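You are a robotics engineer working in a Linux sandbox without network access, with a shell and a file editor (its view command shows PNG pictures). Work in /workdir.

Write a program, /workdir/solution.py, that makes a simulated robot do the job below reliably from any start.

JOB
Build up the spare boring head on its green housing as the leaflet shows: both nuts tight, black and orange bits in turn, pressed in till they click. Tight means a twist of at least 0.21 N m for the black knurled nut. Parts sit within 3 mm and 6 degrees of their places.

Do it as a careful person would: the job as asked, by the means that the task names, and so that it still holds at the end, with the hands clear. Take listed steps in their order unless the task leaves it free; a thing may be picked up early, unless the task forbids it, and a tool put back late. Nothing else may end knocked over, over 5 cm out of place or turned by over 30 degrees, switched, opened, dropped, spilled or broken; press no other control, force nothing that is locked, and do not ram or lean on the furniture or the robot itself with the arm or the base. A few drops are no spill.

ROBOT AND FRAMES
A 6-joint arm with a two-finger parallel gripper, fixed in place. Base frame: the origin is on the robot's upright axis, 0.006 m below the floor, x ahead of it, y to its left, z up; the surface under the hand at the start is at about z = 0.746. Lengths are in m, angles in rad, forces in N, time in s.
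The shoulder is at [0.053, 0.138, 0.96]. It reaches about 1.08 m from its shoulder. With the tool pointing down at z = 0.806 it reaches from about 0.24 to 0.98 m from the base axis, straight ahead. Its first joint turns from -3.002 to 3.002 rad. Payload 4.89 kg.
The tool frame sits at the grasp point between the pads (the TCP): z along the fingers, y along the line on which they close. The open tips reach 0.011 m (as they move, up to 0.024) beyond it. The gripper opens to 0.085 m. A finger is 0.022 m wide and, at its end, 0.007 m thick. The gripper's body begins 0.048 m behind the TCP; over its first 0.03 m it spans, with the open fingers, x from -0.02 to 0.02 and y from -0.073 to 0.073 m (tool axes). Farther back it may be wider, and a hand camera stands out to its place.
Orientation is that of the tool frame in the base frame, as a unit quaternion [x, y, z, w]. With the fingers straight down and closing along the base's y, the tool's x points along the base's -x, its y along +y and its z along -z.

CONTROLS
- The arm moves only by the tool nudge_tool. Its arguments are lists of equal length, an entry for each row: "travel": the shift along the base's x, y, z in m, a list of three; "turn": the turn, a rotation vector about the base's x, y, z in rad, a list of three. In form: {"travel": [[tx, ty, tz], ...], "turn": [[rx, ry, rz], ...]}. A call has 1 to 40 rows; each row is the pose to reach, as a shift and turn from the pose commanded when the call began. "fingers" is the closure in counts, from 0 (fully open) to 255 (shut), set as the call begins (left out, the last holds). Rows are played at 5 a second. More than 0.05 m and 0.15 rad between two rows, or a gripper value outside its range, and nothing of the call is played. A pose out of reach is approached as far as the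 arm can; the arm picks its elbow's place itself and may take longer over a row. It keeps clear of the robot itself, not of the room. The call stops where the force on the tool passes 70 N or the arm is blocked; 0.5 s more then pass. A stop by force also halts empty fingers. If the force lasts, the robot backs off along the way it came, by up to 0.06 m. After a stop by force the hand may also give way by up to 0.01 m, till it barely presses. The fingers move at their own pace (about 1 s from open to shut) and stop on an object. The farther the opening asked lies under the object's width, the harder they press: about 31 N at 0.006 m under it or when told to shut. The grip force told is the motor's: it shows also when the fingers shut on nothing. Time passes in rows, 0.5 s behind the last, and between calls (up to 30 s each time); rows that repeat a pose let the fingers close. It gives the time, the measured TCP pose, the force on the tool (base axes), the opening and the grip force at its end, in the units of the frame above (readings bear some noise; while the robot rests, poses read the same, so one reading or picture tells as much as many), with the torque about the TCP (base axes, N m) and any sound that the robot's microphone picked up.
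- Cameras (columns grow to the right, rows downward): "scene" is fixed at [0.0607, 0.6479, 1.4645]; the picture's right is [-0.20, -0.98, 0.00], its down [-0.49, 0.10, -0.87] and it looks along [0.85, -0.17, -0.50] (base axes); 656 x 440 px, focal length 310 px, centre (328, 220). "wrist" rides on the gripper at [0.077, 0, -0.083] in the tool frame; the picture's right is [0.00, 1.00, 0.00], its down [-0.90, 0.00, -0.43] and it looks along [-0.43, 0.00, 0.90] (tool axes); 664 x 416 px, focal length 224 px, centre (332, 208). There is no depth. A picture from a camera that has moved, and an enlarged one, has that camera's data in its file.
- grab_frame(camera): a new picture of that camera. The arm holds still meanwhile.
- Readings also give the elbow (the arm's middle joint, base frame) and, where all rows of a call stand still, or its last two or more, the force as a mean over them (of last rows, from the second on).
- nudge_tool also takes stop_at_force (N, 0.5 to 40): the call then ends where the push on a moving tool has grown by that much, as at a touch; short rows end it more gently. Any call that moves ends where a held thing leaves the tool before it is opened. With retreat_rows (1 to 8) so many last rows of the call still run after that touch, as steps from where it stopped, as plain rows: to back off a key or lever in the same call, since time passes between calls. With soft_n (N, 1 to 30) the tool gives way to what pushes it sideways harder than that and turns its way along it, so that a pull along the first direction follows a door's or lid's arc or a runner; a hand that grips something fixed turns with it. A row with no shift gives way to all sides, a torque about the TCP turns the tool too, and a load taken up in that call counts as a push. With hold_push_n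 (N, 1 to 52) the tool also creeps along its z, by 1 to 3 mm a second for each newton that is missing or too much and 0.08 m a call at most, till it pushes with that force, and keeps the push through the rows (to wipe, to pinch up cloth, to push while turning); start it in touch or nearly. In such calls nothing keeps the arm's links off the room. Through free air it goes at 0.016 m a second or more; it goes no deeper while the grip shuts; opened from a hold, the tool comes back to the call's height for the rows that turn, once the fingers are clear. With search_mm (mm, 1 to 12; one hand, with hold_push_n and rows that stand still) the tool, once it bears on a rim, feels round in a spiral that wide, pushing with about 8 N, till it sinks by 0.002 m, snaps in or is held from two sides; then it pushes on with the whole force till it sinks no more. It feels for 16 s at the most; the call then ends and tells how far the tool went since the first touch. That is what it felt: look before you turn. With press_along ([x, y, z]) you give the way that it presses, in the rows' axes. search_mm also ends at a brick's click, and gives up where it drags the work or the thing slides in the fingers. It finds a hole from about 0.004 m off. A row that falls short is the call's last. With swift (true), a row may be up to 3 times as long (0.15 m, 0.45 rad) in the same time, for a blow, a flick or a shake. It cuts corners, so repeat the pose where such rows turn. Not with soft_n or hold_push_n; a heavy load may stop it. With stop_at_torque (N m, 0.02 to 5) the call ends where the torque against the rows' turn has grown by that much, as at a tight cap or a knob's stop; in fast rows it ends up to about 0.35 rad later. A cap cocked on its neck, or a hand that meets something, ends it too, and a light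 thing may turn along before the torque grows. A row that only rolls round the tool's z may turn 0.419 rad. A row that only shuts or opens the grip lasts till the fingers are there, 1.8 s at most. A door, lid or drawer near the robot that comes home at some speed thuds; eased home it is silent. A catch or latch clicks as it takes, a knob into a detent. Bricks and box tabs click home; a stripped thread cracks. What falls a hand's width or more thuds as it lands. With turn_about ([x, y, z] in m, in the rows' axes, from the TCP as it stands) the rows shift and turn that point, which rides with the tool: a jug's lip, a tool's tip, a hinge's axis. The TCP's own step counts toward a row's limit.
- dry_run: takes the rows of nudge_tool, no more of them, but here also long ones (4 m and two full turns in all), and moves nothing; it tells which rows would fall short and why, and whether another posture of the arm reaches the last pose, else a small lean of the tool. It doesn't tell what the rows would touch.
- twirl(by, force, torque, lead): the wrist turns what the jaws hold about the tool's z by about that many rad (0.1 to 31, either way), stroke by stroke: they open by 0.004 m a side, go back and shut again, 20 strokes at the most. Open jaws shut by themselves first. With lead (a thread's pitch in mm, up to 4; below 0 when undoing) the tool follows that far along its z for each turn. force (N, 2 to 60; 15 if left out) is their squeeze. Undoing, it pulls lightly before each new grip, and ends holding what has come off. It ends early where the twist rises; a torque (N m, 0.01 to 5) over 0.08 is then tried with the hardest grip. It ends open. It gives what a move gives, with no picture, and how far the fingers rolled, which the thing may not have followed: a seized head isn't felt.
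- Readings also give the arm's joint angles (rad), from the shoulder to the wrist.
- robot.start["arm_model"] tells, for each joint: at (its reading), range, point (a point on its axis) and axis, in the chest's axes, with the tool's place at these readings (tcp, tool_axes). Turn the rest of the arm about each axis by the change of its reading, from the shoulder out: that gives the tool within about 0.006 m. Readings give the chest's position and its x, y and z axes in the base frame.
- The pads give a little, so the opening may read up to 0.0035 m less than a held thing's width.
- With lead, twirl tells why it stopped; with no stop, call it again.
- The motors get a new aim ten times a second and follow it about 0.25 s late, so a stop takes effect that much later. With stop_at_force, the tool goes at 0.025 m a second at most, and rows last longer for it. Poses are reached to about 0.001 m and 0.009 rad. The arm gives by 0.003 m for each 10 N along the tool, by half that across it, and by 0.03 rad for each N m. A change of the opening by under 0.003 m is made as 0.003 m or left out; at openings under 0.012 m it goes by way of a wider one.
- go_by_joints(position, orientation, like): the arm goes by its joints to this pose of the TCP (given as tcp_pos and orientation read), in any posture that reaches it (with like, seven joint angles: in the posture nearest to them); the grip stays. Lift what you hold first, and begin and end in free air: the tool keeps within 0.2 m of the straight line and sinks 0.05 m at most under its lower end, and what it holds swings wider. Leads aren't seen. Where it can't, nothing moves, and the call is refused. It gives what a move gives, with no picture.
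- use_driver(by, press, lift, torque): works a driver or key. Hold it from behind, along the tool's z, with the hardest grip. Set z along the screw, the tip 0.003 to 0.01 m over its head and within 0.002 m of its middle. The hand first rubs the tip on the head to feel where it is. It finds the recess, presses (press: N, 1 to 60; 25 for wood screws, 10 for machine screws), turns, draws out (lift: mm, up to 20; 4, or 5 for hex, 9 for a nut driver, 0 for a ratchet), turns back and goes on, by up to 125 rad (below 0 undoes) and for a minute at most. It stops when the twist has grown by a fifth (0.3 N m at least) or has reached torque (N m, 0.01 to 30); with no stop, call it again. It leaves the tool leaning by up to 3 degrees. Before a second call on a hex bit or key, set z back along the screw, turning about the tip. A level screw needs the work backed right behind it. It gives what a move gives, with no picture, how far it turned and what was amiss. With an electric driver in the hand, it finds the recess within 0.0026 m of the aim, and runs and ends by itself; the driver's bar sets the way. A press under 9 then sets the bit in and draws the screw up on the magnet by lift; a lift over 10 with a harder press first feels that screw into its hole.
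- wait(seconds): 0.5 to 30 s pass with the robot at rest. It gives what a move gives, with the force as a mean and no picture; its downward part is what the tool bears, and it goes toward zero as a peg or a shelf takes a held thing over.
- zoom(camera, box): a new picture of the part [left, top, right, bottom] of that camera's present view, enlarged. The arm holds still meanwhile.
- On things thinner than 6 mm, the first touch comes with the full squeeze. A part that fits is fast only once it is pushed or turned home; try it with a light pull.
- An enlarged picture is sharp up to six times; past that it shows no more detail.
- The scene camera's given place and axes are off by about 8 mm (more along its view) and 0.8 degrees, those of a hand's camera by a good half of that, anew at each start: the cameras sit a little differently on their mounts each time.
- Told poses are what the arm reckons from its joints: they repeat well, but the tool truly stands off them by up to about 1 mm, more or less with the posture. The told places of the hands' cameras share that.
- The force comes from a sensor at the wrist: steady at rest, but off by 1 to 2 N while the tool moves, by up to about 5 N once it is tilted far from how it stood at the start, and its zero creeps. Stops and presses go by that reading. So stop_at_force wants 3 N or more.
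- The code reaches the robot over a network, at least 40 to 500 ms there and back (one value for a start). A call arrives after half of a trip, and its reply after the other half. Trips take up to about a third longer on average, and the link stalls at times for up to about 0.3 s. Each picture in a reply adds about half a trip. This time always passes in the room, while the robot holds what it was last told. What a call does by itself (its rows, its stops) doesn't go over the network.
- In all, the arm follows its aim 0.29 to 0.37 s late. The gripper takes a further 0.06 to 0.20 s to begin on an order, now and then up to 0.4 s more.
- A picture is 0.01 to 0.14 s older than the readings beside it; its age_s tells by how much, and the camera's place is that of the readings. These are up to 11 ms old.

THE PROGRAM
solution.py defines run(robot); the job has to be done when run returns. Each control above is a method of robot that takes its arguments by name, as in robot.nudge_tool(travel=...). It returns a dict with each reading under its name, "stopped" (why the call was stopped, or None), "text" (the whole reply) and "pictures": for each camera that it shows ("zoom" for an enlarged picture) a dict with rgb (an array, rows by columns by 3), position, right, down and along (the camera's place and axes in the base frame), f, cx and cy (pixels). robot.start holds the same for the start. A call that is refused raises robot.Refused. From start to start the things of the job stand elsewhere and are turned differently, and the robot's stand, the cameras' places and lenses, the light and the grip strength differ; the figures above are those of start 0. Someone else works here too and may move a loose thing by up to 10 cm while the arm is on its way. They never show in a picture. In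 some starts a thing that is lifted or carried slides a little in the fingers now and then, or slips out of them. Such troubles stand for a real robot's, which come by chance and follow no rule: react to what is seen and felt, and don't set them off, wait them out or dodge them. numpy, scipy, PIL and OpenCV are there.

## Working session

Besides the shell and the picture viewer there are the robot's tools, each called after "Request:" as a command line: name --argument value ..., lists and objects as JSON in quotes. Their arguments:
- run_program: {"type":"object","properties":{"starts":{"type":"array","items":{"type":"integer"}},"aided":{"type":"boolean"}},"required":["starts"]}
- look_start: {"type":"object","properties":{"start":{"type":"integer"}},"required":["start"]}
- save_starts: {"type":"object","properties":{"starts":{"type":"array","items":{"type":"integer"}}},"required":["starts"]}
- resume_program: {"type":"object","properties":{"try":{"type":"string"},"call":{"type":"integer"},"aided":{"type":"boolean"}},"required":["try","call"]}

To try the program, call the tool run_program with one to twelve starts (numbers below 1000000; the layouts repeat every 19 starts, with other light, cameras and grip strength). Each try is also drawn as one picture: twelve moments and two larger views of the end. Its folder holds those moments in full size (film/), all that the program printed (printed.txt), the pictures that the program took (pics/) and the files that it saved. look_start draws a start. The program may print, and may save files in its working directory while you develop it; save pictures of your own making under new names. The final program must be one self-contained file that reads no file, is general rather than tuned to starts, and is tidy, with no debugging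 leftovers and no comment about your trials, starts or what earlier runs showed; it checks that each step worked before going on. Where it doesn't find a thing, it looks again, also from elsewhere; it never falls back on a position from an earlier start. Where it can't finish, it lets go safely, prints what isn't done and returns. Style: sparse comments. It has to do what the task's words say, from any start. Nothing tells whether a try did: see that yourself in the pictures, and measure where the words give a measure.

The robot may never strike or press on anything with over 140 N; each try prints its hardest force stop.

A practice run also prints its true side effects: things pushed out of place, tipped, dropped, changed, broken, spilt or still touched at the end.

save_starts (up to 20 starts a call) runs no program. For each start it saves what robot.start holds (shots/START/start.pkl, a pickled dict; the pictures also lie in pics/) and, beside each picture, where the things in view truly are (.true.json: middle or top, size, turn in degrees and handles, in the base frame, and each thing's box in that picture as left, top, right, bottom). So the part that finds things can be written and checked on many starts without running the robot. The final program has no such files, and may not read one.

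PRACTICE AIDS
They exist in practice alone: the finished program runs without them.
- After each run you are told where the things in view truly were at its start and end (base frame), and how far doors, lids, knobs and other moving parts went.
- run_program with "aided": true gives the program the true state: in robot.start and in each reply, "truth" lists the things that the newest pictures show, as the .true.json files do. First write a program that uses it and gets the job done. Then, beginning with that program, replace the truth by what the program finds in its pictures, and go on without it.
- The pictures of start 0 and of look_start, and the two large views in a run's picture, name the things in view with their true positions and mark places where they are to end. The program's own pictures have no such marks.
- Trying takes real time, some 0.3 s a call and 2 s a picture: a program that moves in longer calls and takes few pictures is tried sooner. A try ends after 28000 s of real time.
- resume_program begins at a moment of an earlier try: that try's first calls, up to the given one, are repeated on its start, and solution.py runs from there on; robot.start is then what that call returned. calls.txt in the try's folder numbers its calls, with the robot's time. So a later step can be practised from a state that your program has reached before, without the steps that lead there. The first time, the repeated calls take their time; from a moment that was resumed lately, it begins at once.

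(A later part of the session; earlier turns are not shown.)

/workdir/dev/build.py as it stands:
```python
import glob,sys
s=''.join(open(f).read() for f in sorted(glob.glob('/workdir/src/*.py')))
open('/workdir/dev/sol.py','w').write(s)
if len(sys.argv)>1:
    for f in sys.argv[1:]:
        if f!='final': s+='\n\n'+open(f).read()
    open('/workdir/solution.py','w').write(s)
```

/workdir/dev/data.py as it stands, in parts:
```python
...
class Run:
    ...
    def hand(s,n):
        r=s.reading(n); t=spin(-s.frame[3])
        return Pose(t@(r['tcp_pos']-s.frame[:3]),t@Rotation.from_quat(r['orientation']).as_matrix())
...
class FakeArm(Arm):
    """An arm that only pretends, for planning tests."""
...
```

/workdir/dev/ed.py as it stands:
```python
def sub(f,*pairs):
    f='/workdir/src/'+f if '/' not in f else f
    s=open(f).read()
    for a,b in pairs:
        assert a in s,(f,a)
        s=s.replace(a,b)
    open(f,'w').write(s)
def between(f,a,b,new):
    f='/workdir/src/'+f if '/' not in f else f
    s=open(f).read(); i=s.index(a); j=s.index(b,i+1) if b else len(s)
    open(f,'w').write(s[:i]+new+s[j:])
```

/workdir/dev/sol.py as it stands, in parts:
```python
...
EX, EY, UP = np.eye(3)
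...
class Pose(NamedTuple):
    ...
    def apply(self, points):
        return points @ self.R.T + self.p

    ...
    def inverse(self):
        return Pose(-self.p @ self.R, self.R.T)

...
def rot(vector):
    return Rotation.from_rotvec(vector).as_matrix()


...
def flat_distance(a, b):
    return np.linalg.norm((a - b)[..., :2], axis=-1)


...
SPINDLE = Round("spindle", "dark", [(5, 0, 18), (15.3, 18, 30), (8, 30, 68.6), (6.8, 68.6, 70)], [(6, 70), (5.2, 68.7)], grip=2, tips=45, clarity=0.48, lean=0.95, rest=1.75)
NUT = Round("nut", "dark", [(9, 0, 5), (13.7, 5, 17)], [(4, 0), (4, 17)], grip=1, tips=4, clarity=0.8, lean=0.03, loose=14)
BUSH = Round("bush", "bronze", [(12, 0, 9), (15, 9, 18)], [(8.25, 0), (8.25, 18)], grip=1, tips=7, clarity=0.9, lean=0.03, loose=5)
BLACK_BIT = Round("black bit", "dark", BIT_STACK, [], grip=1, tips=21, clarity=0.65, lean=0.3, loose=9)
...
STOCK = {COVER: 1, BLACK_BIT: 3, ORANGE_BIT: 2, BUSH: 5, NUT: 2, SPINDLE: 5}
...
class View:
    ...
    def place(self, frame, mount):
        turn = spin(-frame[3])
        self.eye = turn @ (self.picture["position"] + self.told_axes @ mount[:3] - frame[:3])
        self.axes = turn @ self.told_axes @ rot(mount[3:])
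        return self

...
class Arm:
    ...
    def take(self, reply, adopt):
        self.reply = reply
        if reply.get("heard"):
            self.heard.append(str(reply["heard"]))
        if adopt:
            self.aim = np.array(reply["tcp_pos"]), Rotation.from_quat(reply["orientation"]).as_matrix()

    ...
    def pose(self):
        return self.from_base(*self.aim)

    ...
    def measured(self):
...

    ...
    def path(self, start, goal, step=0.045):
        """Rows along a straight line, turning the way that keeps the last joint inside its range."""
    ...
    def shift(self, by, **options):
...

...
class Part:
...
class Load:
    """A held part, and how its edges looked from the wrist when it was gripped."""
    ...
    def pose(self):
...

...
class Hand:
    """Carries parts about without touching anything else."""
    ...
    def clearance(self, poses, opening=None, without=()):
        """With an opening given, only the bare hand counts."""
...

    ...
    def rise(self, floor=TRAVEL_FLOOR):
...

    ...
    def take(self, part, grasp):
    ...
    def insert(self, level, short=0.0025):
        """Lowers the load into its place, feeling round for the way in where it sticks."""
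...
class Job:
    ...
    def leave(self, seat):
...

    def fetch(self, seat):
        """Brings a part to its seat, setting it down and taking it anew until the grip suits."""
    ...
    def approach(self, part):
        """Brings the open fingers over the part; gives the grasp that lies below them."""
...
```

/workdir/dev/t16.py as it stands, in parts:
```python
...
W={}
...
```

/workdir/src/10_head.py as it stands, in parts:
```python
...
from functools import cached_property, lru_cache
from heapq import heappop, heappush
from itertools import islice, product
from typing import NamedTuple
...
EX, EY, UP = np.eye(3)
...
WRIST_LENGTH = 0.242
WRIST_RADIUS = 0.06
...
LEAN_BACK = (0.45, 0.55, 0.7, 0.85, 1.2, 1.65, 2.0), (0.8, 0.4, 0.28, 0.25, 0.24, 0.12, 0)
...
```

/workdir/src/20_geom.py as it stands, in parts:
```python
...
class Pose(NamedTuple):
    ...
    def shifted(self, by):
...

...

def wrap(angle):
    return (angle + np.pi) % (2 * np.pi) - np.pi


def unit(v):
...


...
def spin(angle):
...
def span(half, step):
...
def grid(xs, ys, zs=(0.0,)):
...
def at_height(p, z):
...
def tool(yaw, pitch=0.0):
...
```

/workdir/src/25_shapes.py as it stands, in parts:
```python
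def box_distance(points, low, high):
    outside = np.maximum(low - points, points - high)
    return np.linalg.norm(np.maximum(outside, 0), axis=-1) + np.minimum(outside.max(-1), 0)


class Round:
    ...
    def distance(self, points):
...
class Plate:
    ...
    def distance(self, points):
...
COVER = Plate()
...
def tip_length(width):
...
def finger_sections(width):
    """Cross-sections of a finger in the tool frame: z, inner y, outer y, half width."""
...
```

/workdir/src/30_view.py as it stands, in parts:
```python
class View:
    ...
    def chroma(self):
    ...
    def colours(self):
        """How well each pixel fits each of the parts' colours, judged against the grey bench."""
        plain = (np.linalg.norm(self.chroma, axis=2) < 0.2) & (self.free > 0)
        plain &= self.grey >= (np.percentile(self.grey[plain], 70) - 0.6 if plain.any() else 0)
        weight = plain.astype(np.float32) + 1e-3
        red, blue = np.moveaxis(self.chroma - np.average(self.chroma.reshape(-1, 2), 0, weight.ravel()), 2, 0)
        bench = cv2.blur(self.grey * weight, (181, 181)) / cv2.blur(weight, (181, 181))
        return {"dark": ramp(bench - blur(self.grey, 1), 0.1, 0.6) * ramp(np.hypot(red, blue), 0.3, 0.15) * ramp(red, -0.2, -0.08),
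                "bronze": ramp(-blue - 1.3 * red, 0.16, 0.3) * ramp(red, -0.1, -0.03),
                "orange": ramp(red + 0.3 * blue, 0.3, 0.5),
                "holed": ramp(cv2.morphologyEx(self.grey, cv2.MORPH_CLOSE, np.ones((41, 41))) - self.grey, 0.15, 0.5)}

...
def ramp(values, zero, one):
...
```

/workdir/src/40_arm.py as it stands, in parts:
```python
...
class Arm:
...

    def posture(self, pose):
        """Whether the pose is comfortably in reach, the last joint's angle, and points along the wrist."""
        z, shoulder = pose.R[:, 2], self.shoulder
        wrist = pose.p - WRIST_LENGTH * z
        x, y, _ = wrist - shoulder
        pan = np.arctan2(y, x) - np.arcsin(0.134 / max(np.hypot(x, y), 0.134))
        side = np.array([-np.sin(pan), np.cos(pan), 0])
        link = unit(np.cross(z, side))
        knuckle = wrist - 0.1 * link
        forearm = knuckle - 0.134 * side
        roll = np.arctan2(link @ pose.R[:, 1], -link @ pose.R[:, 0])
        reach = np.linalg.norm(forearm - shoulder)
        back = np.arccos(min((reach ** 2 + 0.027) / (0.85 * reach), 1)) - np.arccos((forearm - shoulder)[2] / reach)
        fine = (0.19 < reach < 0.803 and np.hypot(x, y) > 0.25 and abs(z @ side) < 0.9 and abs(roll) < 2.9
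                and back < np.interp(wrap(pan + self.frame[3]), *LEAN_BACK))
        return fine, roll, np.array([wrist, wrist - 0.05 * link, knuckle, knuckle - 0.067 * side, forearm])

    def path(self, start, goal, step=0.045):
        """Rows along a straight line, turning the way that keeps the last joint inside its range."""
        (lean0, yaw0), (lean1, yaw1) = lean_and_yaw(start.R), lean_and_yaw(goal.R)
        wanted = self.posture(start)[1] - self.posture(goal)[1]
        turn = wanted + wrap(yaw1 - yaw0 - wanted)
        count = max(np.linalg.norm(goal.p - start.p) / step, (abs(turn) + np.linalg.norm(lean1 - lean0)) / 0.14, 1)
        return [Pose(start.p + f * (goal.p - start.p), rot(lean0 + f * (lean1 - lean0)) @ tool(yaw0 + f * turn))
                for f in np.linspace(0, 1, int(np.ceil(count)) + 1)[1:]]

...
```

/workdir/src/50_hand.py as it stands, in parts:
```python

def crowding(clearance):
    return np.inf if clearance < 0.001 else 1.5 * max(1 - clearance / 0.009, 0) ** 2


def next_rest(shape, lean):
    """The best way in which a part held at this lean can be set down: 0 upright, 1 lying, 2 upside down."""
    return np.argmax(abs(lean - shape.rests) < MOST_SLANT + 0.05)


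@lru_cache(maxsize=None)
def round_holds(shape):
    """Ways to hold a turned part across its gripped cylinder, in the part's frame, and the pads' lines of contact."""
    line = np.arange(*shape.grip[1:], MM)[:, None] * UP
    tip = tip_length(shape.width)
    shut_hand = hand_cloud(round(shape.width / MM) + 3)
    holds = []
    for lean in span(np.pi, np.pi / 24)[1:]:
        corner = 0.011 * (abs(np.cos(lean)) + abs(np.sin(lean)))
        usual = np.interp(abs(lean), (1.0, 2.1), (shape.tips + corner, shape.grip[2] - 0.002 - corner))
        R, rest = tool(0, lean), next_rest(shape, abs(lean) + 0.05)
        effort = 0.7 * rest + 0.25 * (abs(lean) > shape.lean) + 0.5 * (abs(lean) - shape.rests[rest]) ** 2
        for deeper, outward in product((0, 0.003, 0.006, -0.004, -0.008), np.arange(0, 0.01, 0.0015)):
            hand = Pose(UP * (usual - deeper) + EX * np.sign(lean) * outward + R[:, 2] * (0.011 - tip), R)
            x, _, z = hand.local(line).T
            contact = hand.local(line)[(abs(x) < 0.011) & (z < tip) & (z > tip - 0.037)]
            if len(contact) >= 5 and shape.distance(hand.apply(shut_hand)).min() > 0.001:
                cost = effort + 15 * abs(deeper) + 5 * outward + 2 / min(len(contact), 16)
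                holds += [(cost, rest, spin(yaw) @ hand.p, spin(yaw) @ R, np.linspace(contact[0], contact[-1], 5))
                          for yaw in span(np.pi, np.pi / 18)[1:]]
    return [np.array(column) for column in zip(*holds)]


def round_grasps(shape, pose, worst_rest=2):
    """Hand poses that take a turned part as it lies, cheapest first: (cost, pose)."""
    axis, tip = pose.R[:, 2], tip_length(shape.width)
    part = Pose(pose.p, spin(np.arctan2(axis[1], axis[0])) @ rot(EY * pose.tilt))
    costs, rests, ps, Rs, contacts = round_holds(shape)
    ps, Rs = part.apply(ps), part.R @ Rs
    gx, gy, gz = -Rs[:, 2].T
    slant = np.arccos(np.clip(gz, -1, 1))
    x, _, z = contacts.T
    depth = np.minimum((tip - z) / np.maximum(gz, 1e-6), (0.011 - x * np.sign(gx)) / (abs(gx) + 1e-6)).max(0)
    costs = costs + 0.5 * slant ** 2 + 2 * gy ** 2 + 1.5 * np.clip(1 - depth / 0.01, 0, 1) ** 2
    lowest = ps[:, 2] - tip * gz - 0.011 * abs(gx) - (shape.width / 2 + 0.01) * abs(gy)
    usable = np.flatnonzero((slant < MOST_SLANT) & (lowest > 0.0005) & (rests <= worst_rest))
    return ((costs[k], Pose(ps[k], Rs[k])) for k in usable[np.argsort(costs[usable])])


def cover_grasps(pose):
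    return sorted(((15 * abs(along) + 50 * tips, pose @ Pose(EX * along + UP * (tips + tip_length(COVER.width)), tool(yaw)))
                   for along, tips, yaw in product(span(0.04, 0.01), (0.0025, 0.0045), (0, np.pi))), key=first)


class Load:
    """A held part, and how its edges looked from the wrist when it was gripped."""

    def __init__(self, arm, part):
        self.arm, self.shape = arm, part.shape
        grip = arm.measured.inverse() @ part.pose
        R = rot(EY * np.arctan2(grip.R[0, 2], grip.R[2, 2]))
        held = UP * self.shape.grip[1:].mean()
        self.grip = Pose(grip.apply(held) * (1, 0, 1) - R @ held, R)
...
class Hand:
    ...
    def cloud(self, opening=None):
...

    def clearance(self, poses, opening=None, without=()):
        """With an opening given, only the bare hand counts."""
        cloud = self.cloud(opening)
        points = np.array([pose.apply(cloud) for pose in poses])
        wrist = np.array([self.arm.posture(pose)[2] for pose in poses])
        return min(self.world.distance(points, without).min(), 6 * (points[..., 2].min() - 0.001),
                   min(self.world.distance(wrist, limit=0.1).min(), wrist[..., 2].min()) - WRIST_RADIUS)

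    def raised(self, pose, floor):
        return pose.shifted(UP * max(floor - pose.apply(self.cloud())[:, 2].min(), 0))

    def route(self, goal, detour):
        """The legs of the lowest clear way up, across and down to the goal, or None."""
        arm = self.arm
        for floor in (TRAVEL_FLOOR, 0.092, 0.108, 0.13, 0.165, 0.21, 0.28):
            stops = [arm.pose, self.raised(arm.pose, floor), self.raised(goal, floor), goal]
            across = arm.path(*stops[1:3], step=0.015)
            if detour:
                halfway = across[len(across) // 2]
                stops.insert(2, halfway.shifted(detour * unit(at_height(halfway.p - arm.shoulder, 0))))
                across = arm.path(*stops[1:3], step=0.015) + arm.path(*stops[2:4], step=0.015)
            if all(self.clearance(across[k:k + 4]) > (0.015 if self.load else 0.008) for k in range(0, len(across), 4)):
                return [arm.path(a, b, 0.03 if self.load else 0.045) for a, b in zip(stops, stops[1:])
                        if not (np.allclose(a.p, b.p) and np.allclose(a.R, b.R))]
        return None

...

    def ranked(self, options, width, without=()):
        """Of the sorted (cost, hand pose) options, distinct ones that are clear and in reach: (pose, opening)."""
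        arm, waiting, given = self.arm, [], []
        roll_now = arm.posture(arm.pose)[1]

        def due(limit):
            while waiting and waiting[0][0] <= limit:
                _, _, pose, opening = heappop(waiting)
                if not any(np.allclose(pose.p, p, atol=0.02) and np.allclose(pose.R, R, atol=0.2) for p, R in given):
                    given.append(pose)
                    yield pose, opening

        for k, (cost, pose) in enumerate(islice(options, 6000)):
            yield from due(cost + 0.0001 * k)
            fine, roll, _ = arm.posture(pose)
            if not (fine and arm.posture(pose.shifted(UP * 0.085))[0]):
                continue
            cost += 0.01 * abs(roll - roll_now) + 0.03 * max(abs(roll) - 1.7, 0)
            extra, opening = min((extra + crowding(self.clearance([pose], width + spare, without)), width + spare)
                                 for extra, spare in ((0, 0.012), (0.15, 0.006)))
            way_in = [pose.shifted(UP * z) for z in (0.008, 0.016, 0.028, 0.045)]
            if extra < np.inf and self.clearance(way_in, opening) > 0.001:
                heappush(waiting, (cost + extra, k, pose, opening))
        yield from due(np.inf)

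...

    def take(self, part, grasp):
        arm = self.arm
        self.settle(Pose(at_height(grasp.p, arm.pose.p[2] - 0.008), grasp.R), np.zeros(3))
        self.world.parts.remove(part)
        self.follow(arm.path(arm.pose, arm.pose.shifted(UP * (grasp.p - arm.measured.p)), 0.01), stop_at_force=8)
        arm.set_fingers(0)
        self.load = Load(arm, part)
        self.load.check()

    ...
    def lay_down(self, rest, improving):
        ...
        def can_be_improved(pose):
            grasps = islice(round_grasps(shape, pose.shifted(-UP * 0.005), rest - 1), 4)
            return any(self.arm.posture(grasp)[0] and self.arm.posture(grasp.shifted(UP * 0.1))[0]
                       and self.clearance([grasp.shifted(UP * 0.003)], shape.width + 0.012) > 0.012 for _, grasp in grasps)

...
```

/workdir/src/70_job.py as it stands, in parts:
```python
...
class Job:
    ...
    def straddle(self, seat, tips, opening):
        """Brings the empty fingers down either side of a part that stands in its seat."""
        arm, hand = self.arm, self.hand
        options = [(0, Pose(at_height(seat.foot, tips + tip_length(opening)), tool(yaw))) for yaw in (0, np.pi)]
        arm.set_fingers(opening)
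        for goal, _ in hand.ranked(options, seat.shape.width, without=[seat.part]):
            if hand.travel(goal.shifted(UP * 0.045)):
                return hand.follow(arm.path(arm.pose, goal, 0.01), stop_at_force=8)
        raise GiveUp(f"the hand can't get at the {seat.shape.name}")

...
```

View /workdir/a.png

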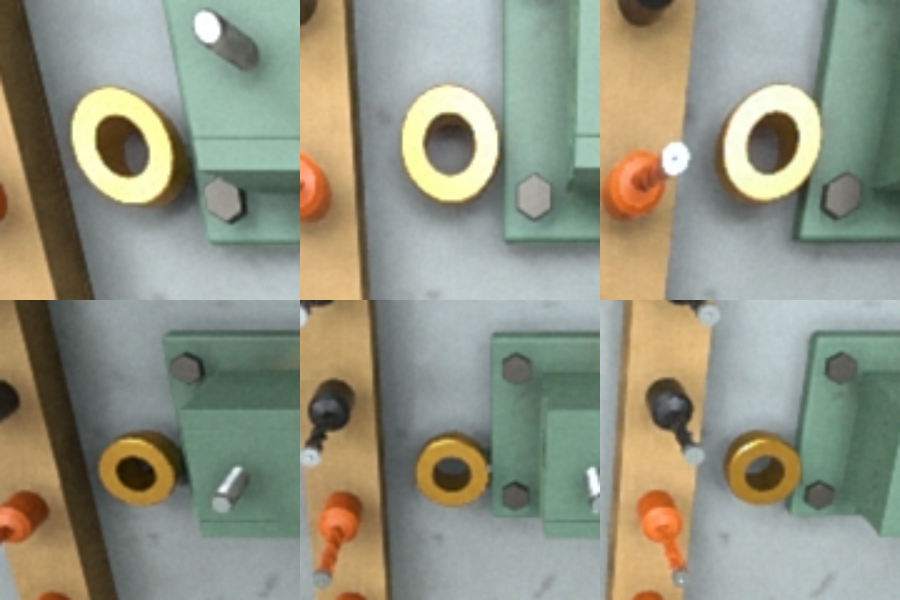

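```bash
cd /workdir; python3 - <<'E'
import sys; sys.path.insert(0,'dev')
from ed import *
sub('30_view.py',('''        return {"dark"''','''        yellow_glare = ramp(self.rgb[..., :2].min(2), 230, 245) * ramp(-self.chroma[..., 1], 0.02, 0.08)
        return {"dark"'''),
('''"bronze": ramp(-blue - 1.3 * red, 0.16, 0.3) * ramp(red, -0.1, -0.03),''','''"bronze": np.maximum(ramp(-blue - 1.3 * red, 0.16, 0.3) * ramp(red, -0.1, -0.03), yellow_glare),'''))
E
timeout 570 python3 dev/t16.py | cut -c1-90
```

```text
s/010_start0 10 {} bush[1.01 1.01 1.   0.23] nut[1.03 1.02 0.38 0.33] spindle[1.08 1.07 0.
s/009_start1 10 {} bush[0.98 0.97 0.31 0.11] nut[0.99 0.98 0.48 0.42] spindle[1.03 1.01 0.
s/010_start2 10 {} bush[1.01 1.   0.21 0.1 ] nut[1.08 1.04 0.42 0.41] spindle[1.09 0.95 0.
s/010_start3 10 {} bush[1.04 1.02 1.02 1.02] nut[1.14 1.07 0.43 0.35] spindle[1.09 0.99 0.
s/010_start4 10 {} bush[1.02 1.02 1.01 0.1 ] nut[1.09 1.08 0.38 0.37] spindle[1.02 0.92 0.
s/010_start5 10 {} bush[1.03 1.03 1.02 0.12] nut[1.11 1.09 0.48 0.43] spindle[1.08 1.03 0.
s/010_start6 10 {} bush[1.02 1.01 0.98 0.14] nut[1.05 0.99 0.39 0.38] spindle[0.9  0.9  0.
s/010_start7 10 {} bush[1.03 1.03 1.01 1.  ] nut[1.07 1.07 0.47 0.46] spindle[1.04 0.98 0.
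s/010_start8 10 {} bush[1.06 1.04 1.04 1.04] nut[1.13 1.12 0.48 0.45] spindle[1.03 1.   0.
s/009_start9 10 {'spindle': 1} bush[0.99 0.99 0.08 0.07] nut[1.04 1.03 0.42 0.38] spindle[
/010_start10 10 {} bush[1.01 1.   0.96 0.15] nut[1.04 0.91 0.33 0.28] spindle[0.88 0.85 0.
/010_start11 10 {} bush[1.01 0.97 0.1  0.1 ] nut[1.07 1.03 0.41 0.36] spindle[1.15 0.95 0.
/009_start12 10 {} bush[1.02 0.97 0.07 0.06] nut[1.14 1.13 0.47 0.39] spindle[1.04 1.02 0.
/010_start13 10 {} bush[0.92 0.91 0.11 0.11] nut[0.92 0.92 0.43 0.39] spindle[0.92 0.88 0.
/010_start14 10 {} bush[1.02 1.   0.99 0.12] nut[1.09 1.06 0.35 0.34] spindle[1.03 0.99 0.
/009_start15 10 {'spindle': 1} bush[1.04 1.03 1.03 1.03] nut[1.09 1.07 0.46 0.39] spindle[
```

```bash
cd /workdir; cat > dev/t18.py <<'E'
# whole-job planning with a pretend arm
import sys; sys.path.insert(0,'/workdir/dev')
from data import *
import time
W=pickle.load(open('dev/worlds.pkl','rb')); N={s.name:s for s in STOCK}
def init(s,arm,part):
    s.arm,s.shape=arm,part.shape
    grip=arm.measured.inverse()@part.pose
    R=rot(EY*np.arctan2(grip.R[0,2],grip.R[2,2])); held=UP*s.shape.grip[1:].mean()
    s.grip=Pose(grip.apply(held)*(1,0,1)-R@held,R); arm.reply['width']=s.shape.width
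Load.__init__=init; Load.check=lambda s:None; Load.has_slid=lambda s:False
def lower(s,level,force=6):
    s.arm.shift(UP*(level+(.003 if force==4 else 0)-s.load.pose.p[2])); return 0
Hand.lower=lower
LOG=[]
def pick(s,part):
    g=s.approach(part); c=s.hand.clearance([g],s.hand.opening,[part]); s.hand.take(part,g)
    sl=np.degrees(np.pi-g.tilt); ln=np.degrees(s.hand.load.lean)
    LOG.append('%s%s'%(part.shape.name[0:2],'' if sl<1 and ln<1 and c>.004 else '(%.0f,%.0f t%.0f sl%.0f ln%.0f c%.1f)'%(*part.pose.p[:2]*1000,np.degrees(part.pose.tilt),sl,ln,c*1000)))
Job.pick=pick
def make(k):
    sol.Arm=lambda robot: FakeArm(W[k][0])
    j=Job(None); j.world.leaflet=Pose(*W[k][1]); j.world.parts=[Part(N[n],Pose(*p)) for n,p in W[k][2]]
    j.eyes.survey=lambda t:[]; j.eyes.search=lambda v:None
    return j
def do(j,seat):
    j.fetch(seat); j.hand.insert(seat.foot[2]+seat.short); j.leave(seat); seat.part.pose=Pose(seat.foot); j.hand.rise(seat.foot[2]+seat.shape.height+.01)
if __name__=='__main__':
  for k in (map(int,sys.argv[1:]) if sys.argv[1:] else W):
    j=make(k); t=time.time(); LOG.clear()
    for seats in j.steps:
        for seat in seats:
            try: do(j,seat)
            except (GiveUp,Mishap) as e: LOG.append('!!'+str(e)); j.hand.load=None
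    print(k,'%.0fs'%(time.time()-t),' '.join(LOG),flush=True)
E
timeout 570 python3 dev/t18.py
```

```text
0 209s sp sp sp sp(-291,83 t0 sl15 ln15 c30.0) sp(-369,94 t0 sl22 ln22 c30.0) co nu nu bu bu bu bu bu bl(210,-115 t0 sl0 ln0 c3.6) or(209,29 t0 sl0 ln0 c3.6) bl(210,-67 t0 sl0 ln0 c3.6) or(209,77 t0 sl8 ln8 c4.5) bl(210,-19 t0 sl8 ln8 c4.5)
1 291s sp sp(-329,-135 t0 sl8 ln8 c30.0) sp(-94,124 t0 sl8 ln8 c30.0) sp(-287,-29 t0 sl8 ln8 c30.0) !!no spindle was found where the hand can take it co nu nu bu bu bu bu(128,-54 t0 sl8 ln8 c6.8) bu bu(46,-51 t0 sl8 ln8 c6.5) bu bl(211,-115 t0 sl0 ln0 c3.6) or(209,77 t0 sl8 ln8 c4.4) bl(211,-67 t0 sl0 ln0 c3.6) or(209,29 t0 sl0 ln0 c3.6) bl(211,-19 t0 sl8 ln8 c4.5)
```

```bash
cd /workdir; cat > dev/t19.py <<'E'
import sys; sys.path.insert(0,'/workdir/dev')
from t18 import *
for k in W:
    j=make(k); out=[]
    for p in j.world.parts:
        d=flat_distance(p.middle,j.arm.shoulder)
        if d>.76 or d<.33: out.append('%s(%.0f,%.0f,%.0f) %.3f'%(p.shape.name[:2],*p.pose.p*1000,d))
    print(k,(j.arm.shoulder*1000).round(),' '.join(out))
import cProfile,pstats
j=make(0)
pr=cProfile.Profile(); pr.enable()
for seat in j.steps[0][:2]:
    t=time.time(); do(j,seat); print(time.time()-t)
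for seat in j.steps[4][:1]:
    t=time.time(); do(j,seat); print(time.time()-t)
pr.disable(); pstats.Stats(pr).sort_stats('cumtime').print_stats(18)
E
timeout 570 python3 dev/t19.py | cut -c1-220
```

```text
0 [ 351. -599.  214.] bu(249,156,0) 0.762 nu(-151,102,0) 0.862 nu(-388,-106,0) 0.888 sp(-33,103,0) 0.800 sp(-369,94,0) 0.999 sp(-291,83,0) 0.937 sp(-254,1,0) 0.852
1 [ 394. -664.  212.] or(209,77,5) 0.764 bu(139,112,0) 0.817 bu(71,77,0) 0.808 nu(10,121,0) 0.874 sp(-316,50,0) 1.007 sp(-329,-135,0) 0.896 sp(-287,-29,0) 0.932 sp(-94,124,0) 0.927
2 [ 346. -626.  211.] bu(293,135,0) 0.763 nu(-427,-68,0) 0.952 nu(-334,39,0) 0.951 sp(-353,154,0) 1.047 sp(-264,171,0) 1.003 sp(-18,108,0) 0.818 sp(-146,102,0) 0.878
3 [ 260. -660.  224.] bu(327,129,0) 0.792 bu(95,129,0) 0.807 bu(-44,99,0) 0.818 nu(-322,-137,0) 0.783 nu(-360,-63,0) 0.861 sp(-237,153,0) 0.954 sp(-345,50,0) 0.933 sp(-314,114,0) 0.964 sp(6,123,0) 0.824
4 [ 323. -593.  226.] bu(42,130,0) 0.776 nu(-35,143,0) 0.819 nu(-324,132,0) 0.972 sp(-313,35,0) 0.894 sp(-124,122,0) 0.843 sp(-292,-37,0) 0.829 sp(-350,-96,0) 0.837
5 [ 211. -556.  216.] nu(-56,166,0) 0.770 sp(-214,178,0) 0.849 sp(-419,-47,0) 0.810 sp(-360,-45,0) 0.767
6 [ 294. -598.  220.] nu(-322,-2,0) 0.857 nu(-109,87,0) 0.795 sp(-244,162,0) 0.932 sp(-390,-7,0) 0.904 sp(-330,65,0) 0.910 sp(-50,120,0) 0.796
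7 [ 349. -604.  214.] nu(-360,-50,0) 0.900 sp(-282,-49,0) 0.841 sp(15,96,0) 0.775 sp(-325,-159,0) 0.808 sp(-97,85,0) 0.821
8 [ 223. -564.  221.] sp(-397,-25,0) 0.822
9 [ 232. -478.  227.] bu(293,-173,0) 0.312 bu(184,-167,0) 0.314 nu(-335,129,0) 0.831
10 [ 269. -647.  211.] bu(155,152,0) 0.807 bu(214,153,0) 0.802 nu(-278,-102,0) 0.772 sp(-297,122,0) 0.955 sp(-79,123,0) 0.846 sp(-80,58,0) 0.787
11 [ 259. -590.  217.] bu(256,260,0) 0.850 nu(-312,165,0) 0.947 nu(-371,76,0) 0.917
12 [-422. -413.  220.] or(210,29,5) 0.771 or(210,77,5) 0.799 bu(234,162,0) 0.872 bu(347,101,0) 0.925 sp(-379,-110,0) 0.306 sp(-313,-168,0) 0.268
13 [ 271. -492.  218.] sp(-323,58,0) 0.810
14 [ 251. -518.  213.] sp(-373,-73,0) 0.765
15 [ 325. -660.  216.] bu(145,147,0) 0.826 bu(138,82,0) 0.765 nu(-374,-95,0) 0.899 nu(-101,148,0) 0.913 sp(-20,136,0) 0.867 sp(-77,91,0) 0.851 sp(82,84,0) 0.782 sp(-294,-134,0) 0.812
2.5902278423309326
0.842461109161377
75.28518652915955
         37780796 function calls (37701522 primitive calls) in 78.718 seconds

   Ordered by: cumulative time
   List reduced from 212 to 18 due to restriction <18>

   ncalls  tottime  percall  cumtime  percall filename:lineno(function)
        3    0.000    0.000   78.718   26.239 /workdir/dev/t18.py:26(do)
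        3    0.002    0.001   78.715   26.238 /workdir/dev/sol.py:1367(fetch)
       36    0.193    0.005   75.450    2.096 /workdir/dev/sol.py:993(ranked)
    29482    0.241    0.000   71.674    0.002 /workdir/dev/sol.py:935(clearance)
    58964    2.400    0.000   67.318    0.001 /workdir/dev/sol.py:696(distance)
        3    0.001    0.000   61.456   20.485 /workdir/dev/sol.py:1378(next_loose)
155162/75896    0.047    0.000   54.298    0.001 {built-in method builtins.min}
    39633    0.043    0.000   54.266    0.001 /workdir/dev/sol.py:1011(<genexpr>)
  1208124   13.756    0.000   54.010    0.000 /workdir/dev/sol.py:152(box_distance)
  3049368   37.650    0.000   37.650    0.000 {method 'reduce' of 'numpy.ufunc' objects}
   159799    2.206    0.000   36.019    0.000 /workdir/dev/sol.py:176(distance)
  1237624    0.397    0.000   25.767    0.000 {method 'max' of 'numpy.ndarray' objects}
        3    0.000    0.000   16.976    5.659 /workdir/dev/t18.py:16(pick)
        3    0.000    0.000   16.964    5.655 /workdir/dev/sol.py:1416(approach)
    80344    1.925    0.000    6.768    0.000 /workdir/dev/sol.py:588(posture)
```

```bash
cd /workdir; python3 - <<'E'
import sys; sys.path.insert(0,'dev')
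from ed import *
sub('20_geom.py',('''    outside = np.maximum(low - points, points - high)
    return np.linalg.norm(np.maximum(outside, 0), axis=-1) + np.minimum(outside.max(-1), 0)''','''    outside = np.moveaxis(np.maximum(low - points, points - high), -1, 0).copy()
    return np.sqrt((np.maximum(outside, 0) ** 2).sum(0)) + np.minimum(outside.max(0), 0)'''),
('''def wrap(angle):''','''class Poses(NamedTuple):
    """Many poses at once."""
    p: np.ndarray
    R: np.ndarray

    @staticmethod
    def of(poses):
        return Poses(*map(np.array, zip(*poses)))

    def apply(self, points):
        return points @ self.R.swapaxes(1, 2) + self.p[:, None]

    def some(self, which):
        return Poses(self.p[which], self.R[which])


def dot(a, b):
    return (a * b).sum(-1)


def wrap(angle):'''))
between('40_arm.py','    def posture(','    def path(','''    def posture(self, pose):
        """For one pose or many: whether it is comfortably in reach, the last joint's angle, and points along the wrist."""
        x, y, z = np.moveaxis(pose.R, -1, 0)
        wrist = pose.p - WRIST_LENGTH * z - self.shoulder
        radius = flat_distance(wrist, 0)
        pan = np.arctan2(wrist[..., 1], wrist[..., 0]) - np.arcsin(0.134 / np.maximum(radius, 0.134))
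        side = np.stack([-np.sin(pan), np.cos(pan), 0 * pan], -1)
        link = unit(np.cross(z, side))
        knuckle = wrist - 0.1 * link
        forearm = knuckle - 0.134 * side
        roll = np.arctan2(dot(link, y), -dot(link, x))
        reach = np.linalg.norm(forearm, axis=-1)
        back = np.arccos(np.minimum((reach ** 2 + 0.027) / (0.85 * reach), 1)) - np.arccos(forearm[..., 2] / reach)
        fine = ((reach > 0.19) & (reach < 0.803) & (radius > 0.25) & (abs(dot(z, side)) < 0.9) & (abs(roll) < 2.9)
                & (back < np.interp(wrap(pan + self.frame[3]), *LEAN_BACK)))
        return fine, roll, np.array([wrist, wrist - 0.05 * link, knuckle, knuckle - 0.067 * side, forearm]) + self.shoulder

''')
between('50_hand.py','def crowding(','def next_rest','''def crowding(clearance):
    return np.where(clearance < 0.001, np.inf, 1.5 * np.maximum(1 - clearance / 0.0075, 0) ** 2)


''')
between('50_hand.py','        effort = 0.7','            hand = Pose(UP','''        askew = abs(abs(lean) - shape.rests[rest])
        effort = 0.7 * rest + 0.6 * (abs(lean) > shape.lean) + 0.5 * askew ** 2 + 0.15 * (lean != 0)
        for deeper, outward in product((0, 0.003, 0.006, -0.004, -0.008), np.arange(0, 0.01, 0.0015) if lean else [0]):
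''')
sub('50_hand.py',('''"""Hand poses that take a turned part as it lies, cheapest first: (cost, pose)."""''','''"""The costs of taking a turned part as it lies, in rising order, and the hand poses for it."""'''),
('''    return ((costs[k], Pose(ps[k], Rs[k])) for k in usable[np.argsort(costs[usable])])''','''    usable = usable[np.argsort(costs[usable])]
    return costs[usable], Poses(ps[usable], Rs[usable])'''))
between('50_hand.py','def cover_grasps','class Load','''def cover_grasps(pose):
    ways = grid(span(0.04, 0.01), (0.0025, 0.0045), (0, np.pi)).reshape(-1, 3)
    return abs(ways) @ (15, 50, 0), Poses.of(pose @ Pose(EX * along + UP * (tips + tip_length(COVER.width)), tool(yaw))
                                             for along, tips, yaw in ways)


''')
between('50_hand.py','    def clearance(','    def raised(','''    def room(self, points, without=()):
        return np.minimum(self.world.distance(points, without), 6 * (points[..., 2] - 0.001))

    def clearance(self, poses, opening=None, without=()):
        """With an opening given, only the bare hand counts."""
        poses = Poses.of(poses)
        wrist = self.arm.posture(poses)[2]
        return min(self.room(poses.apply(self.cloud(opening)), without).min(),
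                   min(self.world.distance(wrist, limit=0.1).min(), wrist[..., 2].min()) - WRIST_RADIUS)

''')
between('50_hand.py','    def ranked(','    def take(','''    def ranked(self, costs, poses, width, without=()):
        """Of the hand poses, distinct ones that are clear and in reach, the best first: (pose, opening)."""
        arm, given = self.arm, []
        fine, roll, _ = arm.posture(poses)
        fine &= arm.posture(Poses(poses.p + UP * 0.085, poses.R))[0]
        if not fine.any():
            return
        costs = costs + 0.01 * abs(roll - arm.posture(arm.pose)[1]) + 0.03 * np.maximum(abs(roll) - 1.7, 0)
        costs, poses = costs[fine] + [[0], [0.15]], poses.some(fine)
        openings = width + 0.012, width + 0.006
        estimates = costs + [crowding(self.room(poses.apply(fingertips(opening)), without).min(1)) for opening in openings]
        checked = np.zeros(costs.shape, bool)
        while estimates.min() < np.inf and checked.sum() < 4000:
            k = np.unravel_index(estimates.argmin(), costs.shape)
            pose, opening = Pose(*poses.some(k[1])), openings[k[0]]
            way_in = [pose.shifted(UP * z) for z in (0.008, 0.016, 0.028, 0.045)]
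            if not checked[k]:
                checked[k], estimates[k] = True, costs[k] + crowding(self.clearance([pose], opening, without))
                estimates[~checked] += 0.0003
            elif self.clearance(way_in, opening) < 0.001:
                estimates[k] = np.inf
            else:
                yield pose, opening
                estimates[:, (abs(poses.p - pose.p).max(1) < 0.02) & (abs(poses.R - pose.R).max((1, 2)) < 0.2)] = np.inf

    def grasps(self, part):
        options = cover_grasps(part.pose) if part.shape is COVER else round_grasps(part.shape, part.pose)
        return self.ranked(*options, part.shape.width, without=[part])

    def puts(self, places):
        """Hand poses that put the load at one of the places, turned any way about the upright."""
        yaws = (0, np.pi) if self.load.shape is COVER else span(np.pi, np.pi / 12)[1:]
        poses = [Pose(place.p, spin(yaw) @ place.R) @ self.load.grip.inverse() for place in places for yaw in yaws]
        costs = 0.03 * (np.arange(len(poses)) // len(yaws))
        return self.ranked(costs, Poses.of(poses), self.load.shape.width) if poses else []

''')
sub('50_hand.py',('arm, given = self.arm, []','arm = self.arm'),
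('''            grasps = islice(round_grasps(shape, pose.shifted(-UP * 0.005), rest - 1), 4)''','''            grasps = map(Pose, *round_grasps(shape, pose.shifted(-UP * 0.005), rest - 1)[1].some(slice(4)))'''),
('for _, grasp in grasps)','for grasp in grasps)'))
sub('25_shapes.py',('''@lru_cache(maxsize=None)
def hand_cloud''','''def fingertips(opening):
    return np.array([(x, y, z) for z, _, outer, half in finger_sections(opening)[[0, 2, 3]]
                     for x in (-half, half) for y in (-outer, outer)])


@lru_cache(maxsize=None)
def hand_cloud'''))
sub('10_head.py',('from heapq import heappop, heappush\n',''))
sub('70_job.py',('''        options = [(0, Pose(at_height(seat.foot, tips + tip_length(opening)), tool(yaw))) for yaw in (0, np.pi)]''','''        poses = Poses.of(Pose(at_height(seat.foot, tips + tip_length(opening)), tool(yaw)) for yaw in (0, np.pi))'''),
('hand.ranked(options, seat','hand.ranked(np.zeros(2), poses, seat'))
E
timeout 570 python3 dev/t18.py
```

```text
0 219s sp sp sp sp(-291,83 t0 sl15 ln15 c30.0) sp(-369,94 t0 sl22 ln22 c30.0) co nu nu bu bu bu bu bu bl(210,-115 t0 sl0 ln0 c3.6) or(209,29 t0 sl0 ln0 c3.6) bl(210,-67 t0 sl0 ln0 c3.6) or(209,77 t0 sl8 ln8 c4.5) bl(210,-19 t0 sl8 ln8 c4.5)
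1 301s sp sp(-329,-135 t0 sl8 ln8 c30.0) sp(-94,124 t0 sl8 ln8 c30.0) sp(-287,-29 t0 sl8 ln8 c30.0) !!no spindle was found where the hand can take it co nu nu bu bu bu bu(128,-54 t0 sl8 ln8 c6.8) bu bu(46,-51 t0 sl8 ln8 c6.5) bu bl(211,-115 t0 sl0 ln0 c3.6) or(209,77 t0 sl8 ln8 c4.4) bl(211,-67 t0 sl0 ln0 c3.6) or(209,29 t0 sl0 ln0 c3.6) bl(211,-19 t0 sl8 ln8 c4.5)Traceback (most recent call last):
  File "<stdin>", line 3, in <module>
  File "/workdir/dev/ed.py", line 5, in sub
    assert a in s,(f,a)
           ^^^^^^
AssertionError: ('/workdir/src/20_geom.py', '    outside = np.maximum(low - points, points - high)\n    return np.linalg.norm(np.maximum(outside, 0), axis=-1) + np.minimum(outside.max(-1), 0)')
```

```bash
cd /workdir; grep -n "def box_distance\|def wrap\|^def first\|^class Round" src/*.py
```

```text
src/20_geom.py:34:def wrap(angle):
src/20_geom.py:91:def first(items):
src/25_shapes.py:2:def box_distance(points, low, high):
src/25_shapes.py:7:class Round:
```

```bash
cd /workdir; python3 - <<'E' && timeout 400 python3 dev/t18.py
import sys; sys.path.insert(0,'dev')
from ed import *
sub('25_shapes.py',('''    outside = np.maximum(low - points, points - high)
    return np.linalg.norm(np.maximum(outside, 0), axis=-1) + np.minimum(outside.max(-1), 0)''','''    outside = np.moveaxis(np.maximum(low - points, points - high), -1, 0).copy()
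    return np.sqrt((np.maximum(outside, 0) ** 2).sum(0)) + np.minimum(outside.max(0), 0)'''))
sub('20_geom.py',
('''def wrap(angle):''','''class Poses(NamedTuple):
    """Many poses at once."""
    p: np.ndarray
    R: np.ndarray

    @staticmethod
    def of(poses):
        return Poses(*map(np.array, zip(*poses)))

    def apply(self, points):
        return points @ self.R.swapaxes(1, 2) + self.p[:, None]

    def some(self, which):
        return Poses(self.p[which], self.R[which])


def dot(a, b):
    return (a * b).sum(-1)


def wrap(angle):'''))
between('40_arm.py','    def posture(','    def path(','''    def posture(self, pose):
        """For one pose or many: whether it is comfortably in reach, the last joint's angle, and points along the wrist."""
        x, y, z = np.moveaxis(pose.R, -1, 0)
        wrist = pose.p - WRIST_LENGTH * z - self.shoulder
        radius = flat_distance(wrist, 0)
        pan = np.arctan2(wrist[..., 1], wrist[..., 0]) - np.arcsin(0.134 / np.maximum(radius, 0.134))
        side = np.stack([-np.sin(pan), np.cos(pan), 0 * pan], -1)
        link = unit(np.cross(z, side))
        knuckle = wrist - 0.1 * link
        forearm = knuckle - 0.134 * side
        roll = np.arctan2(dot(link, y), -dot(link, x))
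        reach = np.linalg.norm(forearm, axis=-1)
        back = np.arccos(np.minimum((reach ** 2 + 0.027) / (0.85 * reach), 1)) - np.arccos(forearm[..., 2] / reach)
        fine = ((reach > 0.19) & (reach < 0.803) & (radius > 0.25) & (abs(dot(z, side)) < 0.9) & (abs(roll) < 2.9)
                & (back < np.interp(wrap(pan + self.frame[3]), *LEAN_BACK)))
        return fine, roll, np.array([wrist, wrist - 0.05 * link, knuckle, knuckle - 0.067 * side, forearm]) + self.shoulder

''')
between('50_hand.py','def crowding(','def next_rest','''def crowding(clearance):
    return np.where(clearance < 0.001, np.inf, 1.5 * np.maximum(1 - clearance / 0.0075, 0) ** 2)


''')
between('50_hand.py','        effort = 0.7','            hand = Pose(UP','''        askew = abs(lean) - shape.rests[rest]
        effort = 0.7 * rest + 0.6 * (abs(lean) > shape.lean) + 0.5 * askew ** 2 + 0.2 * (lean != 0)
        for deeper, outward in product((0, 0.003, 0.006, -0.004, -0.008), np.arange(0, 0.01, 0.0015) if lean else [0]):
''')
sub('50_hand.py',('''"""Hand poses that take a turned part as it lies, cheapest first: (cost, pose)."""''','''"""The costs of taking a turned part as it lies, in rising order, and the hand poses for it."""'''),
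('''    return ((costs[k], Pose(ps[k], Rs[k])) for k in usable[np.argsort(costs[usable])])''','''    usable = usable[np.argsort(costs[usable])]
    return costs[usable], Poses(ps[usable], Rs[usable])'''))
between('50_hand.py','def cover_grasps','class Load','''def cover_grasps(pose):
    ways = grid(span(0.04, 0.01), (0.0025, 0.0045), (0, np.pi)).reshape(-1, 3)
    return abs(ways) @ (15, 50, 0), Poses.of(pose @ Pose(EX * along + UP * (tips + tip_length(COVER.width)), tool(yaw))
                                             for along, tips, yaw in ways)


''')
between('50_hand.py','    def clearance(','    def raised(','''    def room(self, points, without=()):
        return np.minimum(self.world.distance(points, without), 6 * (points[..., 2] - 0.001))

    def clearance(self, poses, opening=None, without=()):
        """With an opening given, only the bare hand counts."""
        poses = Poses.of(poses)
        wrist = self.arm.posture(poses)[2]
        return min(self.room(poses.apply(self.cloud(opening)), without).min(),
                   min(self.world.distance(wrist, limit=0.1).min(), wrist[..., 2].min()) - WRIST_RADIUS)

''')
between('50_hand.py','    def ranked(','    def take(','''    def ranked(self, costs, poses, width, without=()):
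        """Of the hand poses, distinct ones that are clear and in reach, the best first: (pose, opening)."""
        arm = self.arm
        fine, roll, _ = arm.posture(poses)
        fine &= arm.posture(Poses(poses.p + UP * 0.085, poses.R))[0]
        if not fine.any():
            return
        costs = costs + 0.01 * abs(roll - arm.posture(arm.pose)[1]) + 0.03 * np.maximum(abs(roll) - 1.7, 0)
        costs, poses = costs[fine] + [[0], [0.15]], poses.some(fine)
        openings = width + 0.012, width + 0.006
        estimates = costs + [crowding(self.room(poses.apply(fingertips(opening)), without).min(1)) for opening in openings]
        checked = np.zeros(costs.shape, bool)
        while estimates.min() < np.inf and checked.sum() < 4000:
            k = np.unravel_index(estimates.argmin(), costs.shape)
            pose, opening = Pose(*poses.some(k[1])), openings[k[0]]
            way_in = [pose.shifted(UP * z) for z in (0.008, 0.016, 0.028, 0.045)]
            if not checked[k]:
                checked[k], estimates[k] = True, costs[k] + crowding(self.clearance([pose], opening, without))
                estimates[~checked] += 0.0003
            elif self.clearance(way_in, opening) < 0.001:
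                estimates[k] = np.inf
            else:
                yield pose, opening
                estimates[:, (abs(poses.p - pose.p).max(1) < 0.02) & (abs(poses.R - pose.R).max((1, 2)) < 0.2)] = np.inf

    def grasps(self, part):
        options = cover_grasps(part.pose) if part.shape is COVER else round_grasps(part.shape, part.pose)
        return self.ranked(*options, part.shape.width, without=[part])

    def puts(self, places):
        """Hand poses that put the load at one of the places, turned any way about the upright."""
        yaws = (0, np.pi) if self.load.shape is COVER else span(np.pi, np.pi / 12)[1:]
        poses = [Pose(place.p, spin(yaw) @ place.R) @ self.load.grip.inverse() for place in places for yaw in yaws]
        costs = 0.03 * (np.arange(len(poses)) // len(yaws))
        return self.ranked(costs, Poses.of(poses), self.load.shape.width) if poses else []

''')
sub('50_hand.py',
('''            grasps = islice(round_grasps(shape, pose.shifted(-UP * 0.005), rest - 1), 4)''','''            grasps = map(Pose, *round_grasps(shape, pose.shifted(-UP * 0.005), rest - 1)[1].some(slice(4)))'''),
('for _, grasp in grasps)','for grasp in grasps)'))
sub('25_shapes.py',('''@lru_cache(maxsize=None)
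def hand_cloud''','''def fingertips(opening):
    return np.array([(x, y, z) for z, _, outer, half in finger_sections(opening)[[0, 2, 3]]
                     for x in (-half, half) for y in (-outer, outer)])


@lru_cache(maxsize=None)
def hand_cloud'''))
sub('10_head.py',('from heapq import heappop, heappush\n',''))
sub('70_job.py',('''        options = [(0, Pose(at_height(seat.foot, tips + tip_length(opening)), tool(yaw))) for yaw in (0, np.pi)]''','''        poses = Poses.of(Pose(at_height(seat.foot, tips + tip_length(opening)), tool(yaw)) for yaw in (0, np.pi))'''),
('hand.ranked(options, seat','hand.ranked(np.zeros(2), poses, seat'))
E
```

```text
0 11s sp sp sp sp(-291,83 t0 sl15 ln15 c30.0) sp(-369,94 t0 sl22 ln22 c30.0) co nu nu bu bu bu bu bu bl or bl or bl
1 7s sp sp(-329,-135 t0 sl8 ln8 c30.0) sp(-94,124 t0 sl8 ln8 c30.0) sp(-287,-29 t0 sl8 ln8 c30.0) sp(-316,50 t0 sl30 ln30 c30.0) co nu nu bu bu bu bu bu bl or bl or bl
2 6s sp sp sp sp(-264,171 t0 sl30 ln30 c30.0) sp(-353,154 t0 sl38 ln38 c30.0) co nu(-334,39 t0 sl15 ln15 c24.5) nu nu(-427,-68 t0 sl15 ln15 c24.5) nu bu bu bu bu bu bl or bl or bl
3 6s sp sp sp(-345,50 t0 sl8 ln8 c29.0) sp(-237,153 t0 sl15 ln15 c24.6) sp(-314,114 t0 sl15 ln15 c30.0) co nu nu bu bu bu bu bu bl or bl or bl
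4 6s sp sp sp sp sp co nu nu(-324,132 t0 sl15 ln15 c24.5) nu bu bu bu bu bu bl or bl or bl
5 7s sp sp sp sp sp co nu nu bu bu bu bu bu bl or bl or bl
6 7s sp sp sp(-390,-7 t0 sl8 ln8 c30.0) sp(-330,65 t0 sl8 ln8 c30.0) sp(-244,162 t0 sl8 ln8 c30.0) co nu nu bu bu bu bu bu bl or bl or bl
7 8s sp sp sp sp sp co nu nu bu bu bu bu bu bl or bl or bl
8 8s sp sp sp sp sp co nu nu bu bu bu bu bu(155,-63 t0 sl0 ln0 c3.9) bl or bl or bl
9 7s sp sp sp sp !!no spindle was found where the hand can take it co nu nu bu(293,-173 t0 sl8 ln8 c15.1) bu bu bu bu bu bl or bl or bl
10 6s sp sp sp sp sp(-297,122 t0 sl15 ln15 c30.0) co nu nu bu bu bu bu bu bl or bl or bl
11 8s sp sp sp sp sp co nu(-371,76 t0 sl8 ln8 c24.7) nu nu(-312,165 t0 sl15 ln15 c24.5) nu bu bu bu bu bu bl or bl or bl
12 6s sp(-313,-168 t0 sl15 ln15 c30.0) sp(-379,-110 t0 sl8 ln8 c30.0) sp sp sp co nu nu bu bu bu bu bu(347,101 t0 sl8 ln8 c30.0) bu bl or bl or bl
13 7s sp sp sp sp sp co nu nu bu bu bu bu bu bl or bl or bl
14 8s sp sp sp sp sp co nu nu bu bu bu bu bu bl or bl or bl
15 7s sp sp sp sp !!no spindle was found where the hand can take it co nu nu(-101,148 t0 sl8 ln8 c24.7) nu bu bu bu bu bu bl or bl or bl
```

```bash
cd /workdir; cat > dev/t20.py <<'E'
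import sys; sys.path.insert(0,'/workdir/dev')
from t18 import *
rng=np.random.default_rng(int(sys.argv[1]))
for shape,step,tilt in [(SPINDLE,0,1.75),(SPINDLE,0,1.05),(NUT,2,np.pi),(BUSH,3,np.pi),(BUSH,3,1.4),(BLACK_BIT,4,1.69),(BLACK_BIT,4,0)]*int(sys.argv[2]):
    k=rng.choice([0,1,2,3,4,5,6,7,8,10,11,12,13,14]); j=make(k); LOG.clear()
    for seats in j.steps[:step]:
        for seat in seats:
            p=next(p for p in j.world.parts if p.shape is seat.shape and not p.fitted); p.fitted=True; p.pose=Pose(seat.foot)
    p=next(p for p in j.world.parts if p.shape is shape); j.world.parts.remove(p)
    while 1:
        R=spin(rng.uniform(0,7))@rot(EY*tilt); p.pose=Pose(np.array([rng.uniform(-.35,.3),rng.uniform(-.2,.16),-(shape.cloud@R[2]).min()]),R)
        if 0<j.world.distance(p.pose.apply(shape.cloud)).min()<.02 and j.world.distance(p.middle+UP*.015)>0: break
    j.world.parts.append(p); seat=j.steps[step][0]; seat.part=p; t=time.time(); s0='%s t%.0f at %s'%(shape.name,np.degrees(tilt),(p.middle*1000).round())
    try: do(j,seat)
    except (GiveUp,Mishap) as e: LOG.append('!!'+str(e)+' '+s0)
    print(k,'%.0fs'%(time.time()-t),' '.join(LOG),flush=True)
E
timeout 500 python3 dev/t20.py 0 3
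```

```text
12 1s sp(243,18 t100 sl5 ln105 c14.0) sp(300,-115 t100 sl48 ln52 c8.6)
8 0s sp(3,137 t60 sl23 ln37 c7.3)
3 1s nu(-269,41 t180 sl0 ln180 c10.6) nu(-330,-150 t180 sl45 ln135 c10.8) nu(-330,-150 t90 sl0 ln90 c14.1) nu(-330,-150 t90 sl0 ln90 c14.1) nu(-330,-150 t90 sl0 ln90 c14.1) !!the nut couldn't be gripped in a useful way nut t180 at [-269.   41.    7.]
12 1s bu(50,-62 t180 sl45 ln135 c7.3) bu(-15,130 t90 sl45 ln45 c11.1) bu
6 0s bu(228,136 t80 sl10 ln82 c5.4) bu(125,130 t90 sl45 ln45 c11.1) bu
14 1s bl(-130,-59 t97 sl1 ln97 c10.8) bl(-365,-80 t90 sl8 ln97 c5.8) bl(-365,-115 t90 sl8 ln97 c5.8) bl(-365,-150 t90 sl8 ln97 c5.8) bl(-365,-150 t90 sl8 ln97 c5.8) !!the black bit couldn't be gripped in a useful way black bit t97 at [-147.  -85.    8.]
4 0s bl
13 0s !!the hand can't get at the spindle spindle t100 at [244. -69.  15.]
6 0s sp(267,-34 t60 sl23 ln37 c7.6)
14 3s nu(-80,64 t180 sl38 ln142 c11.2) !!there is no place to set the nut down nut t180 at [-80.  64.   7.]
11 0s bu(250,-104 t180 sl45 ln135 c10.9) bu(300,-115 t90 sl45 ln45 c11.1) bu
10 0s bu(197,-176 t80 sl10 ln82 c4.8) bu(300,-150 t90 sl45 ln45 c11.1) bu
10 0s bl(-322,96 t97 sl22 ln75 c7.7) bl(-330,-150 t90 sl8 ln97 c5.8) bl(-330,-150 t90 sl8 ln97 c5.8) bl(-330,-150 t90 sl8 ln97 c5.8) bl(-330,-150 t90 sl8 ln97 c5.8) !!the black bit couldn't be gripped in a useful way black bit t97 at [-291.   99.    8.]
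4 0s bl
2 0s sp(273,133 t100 sl20 ln120 c6.8) sp(300,-10 t100 sl48 ln52 c8.6)
7 0s sp(21,-198 t60 sl17 ln45 c6.1)
7 1s nu(-25,68 t180 sl0 ln180 c9.8) nu(-15,-115 t180 sl45 ln135 c10.8) nu(-15,-115 t90 sl0 ln90 c14.1) nu(-15,-115 t90 sl0 ln90 c14.1) nu(-15,-115 t90 sl0 ln90 c14.1) !!the nut couldn't be gripped in a useful way nut t180 at [-25.  68.   7.]
11 0s bu(245,-154 t180 sl45 ln135 c7.4) bu(300,-115 t90 sl45 ln45 c11.1) bu
8 0s bu(-244,43 t80 sl35 ln45 c4.7) bu
1 0s bl(293,-134 t97 sl1 ln97 c10.8) bl(300,-150 t90 sl8 ln97 c5.8) bl(300,-150 t90 sl8 ln97 c5.8) bl(300,-150 t90 sl8 ln97 c5.8) bl(300,-150 t90 sl8 ln97 c5.8) !!the black bit couldn't be gripped in a useful way black bit t97 at [ 263. -143.    8.]
3 0s bl
```

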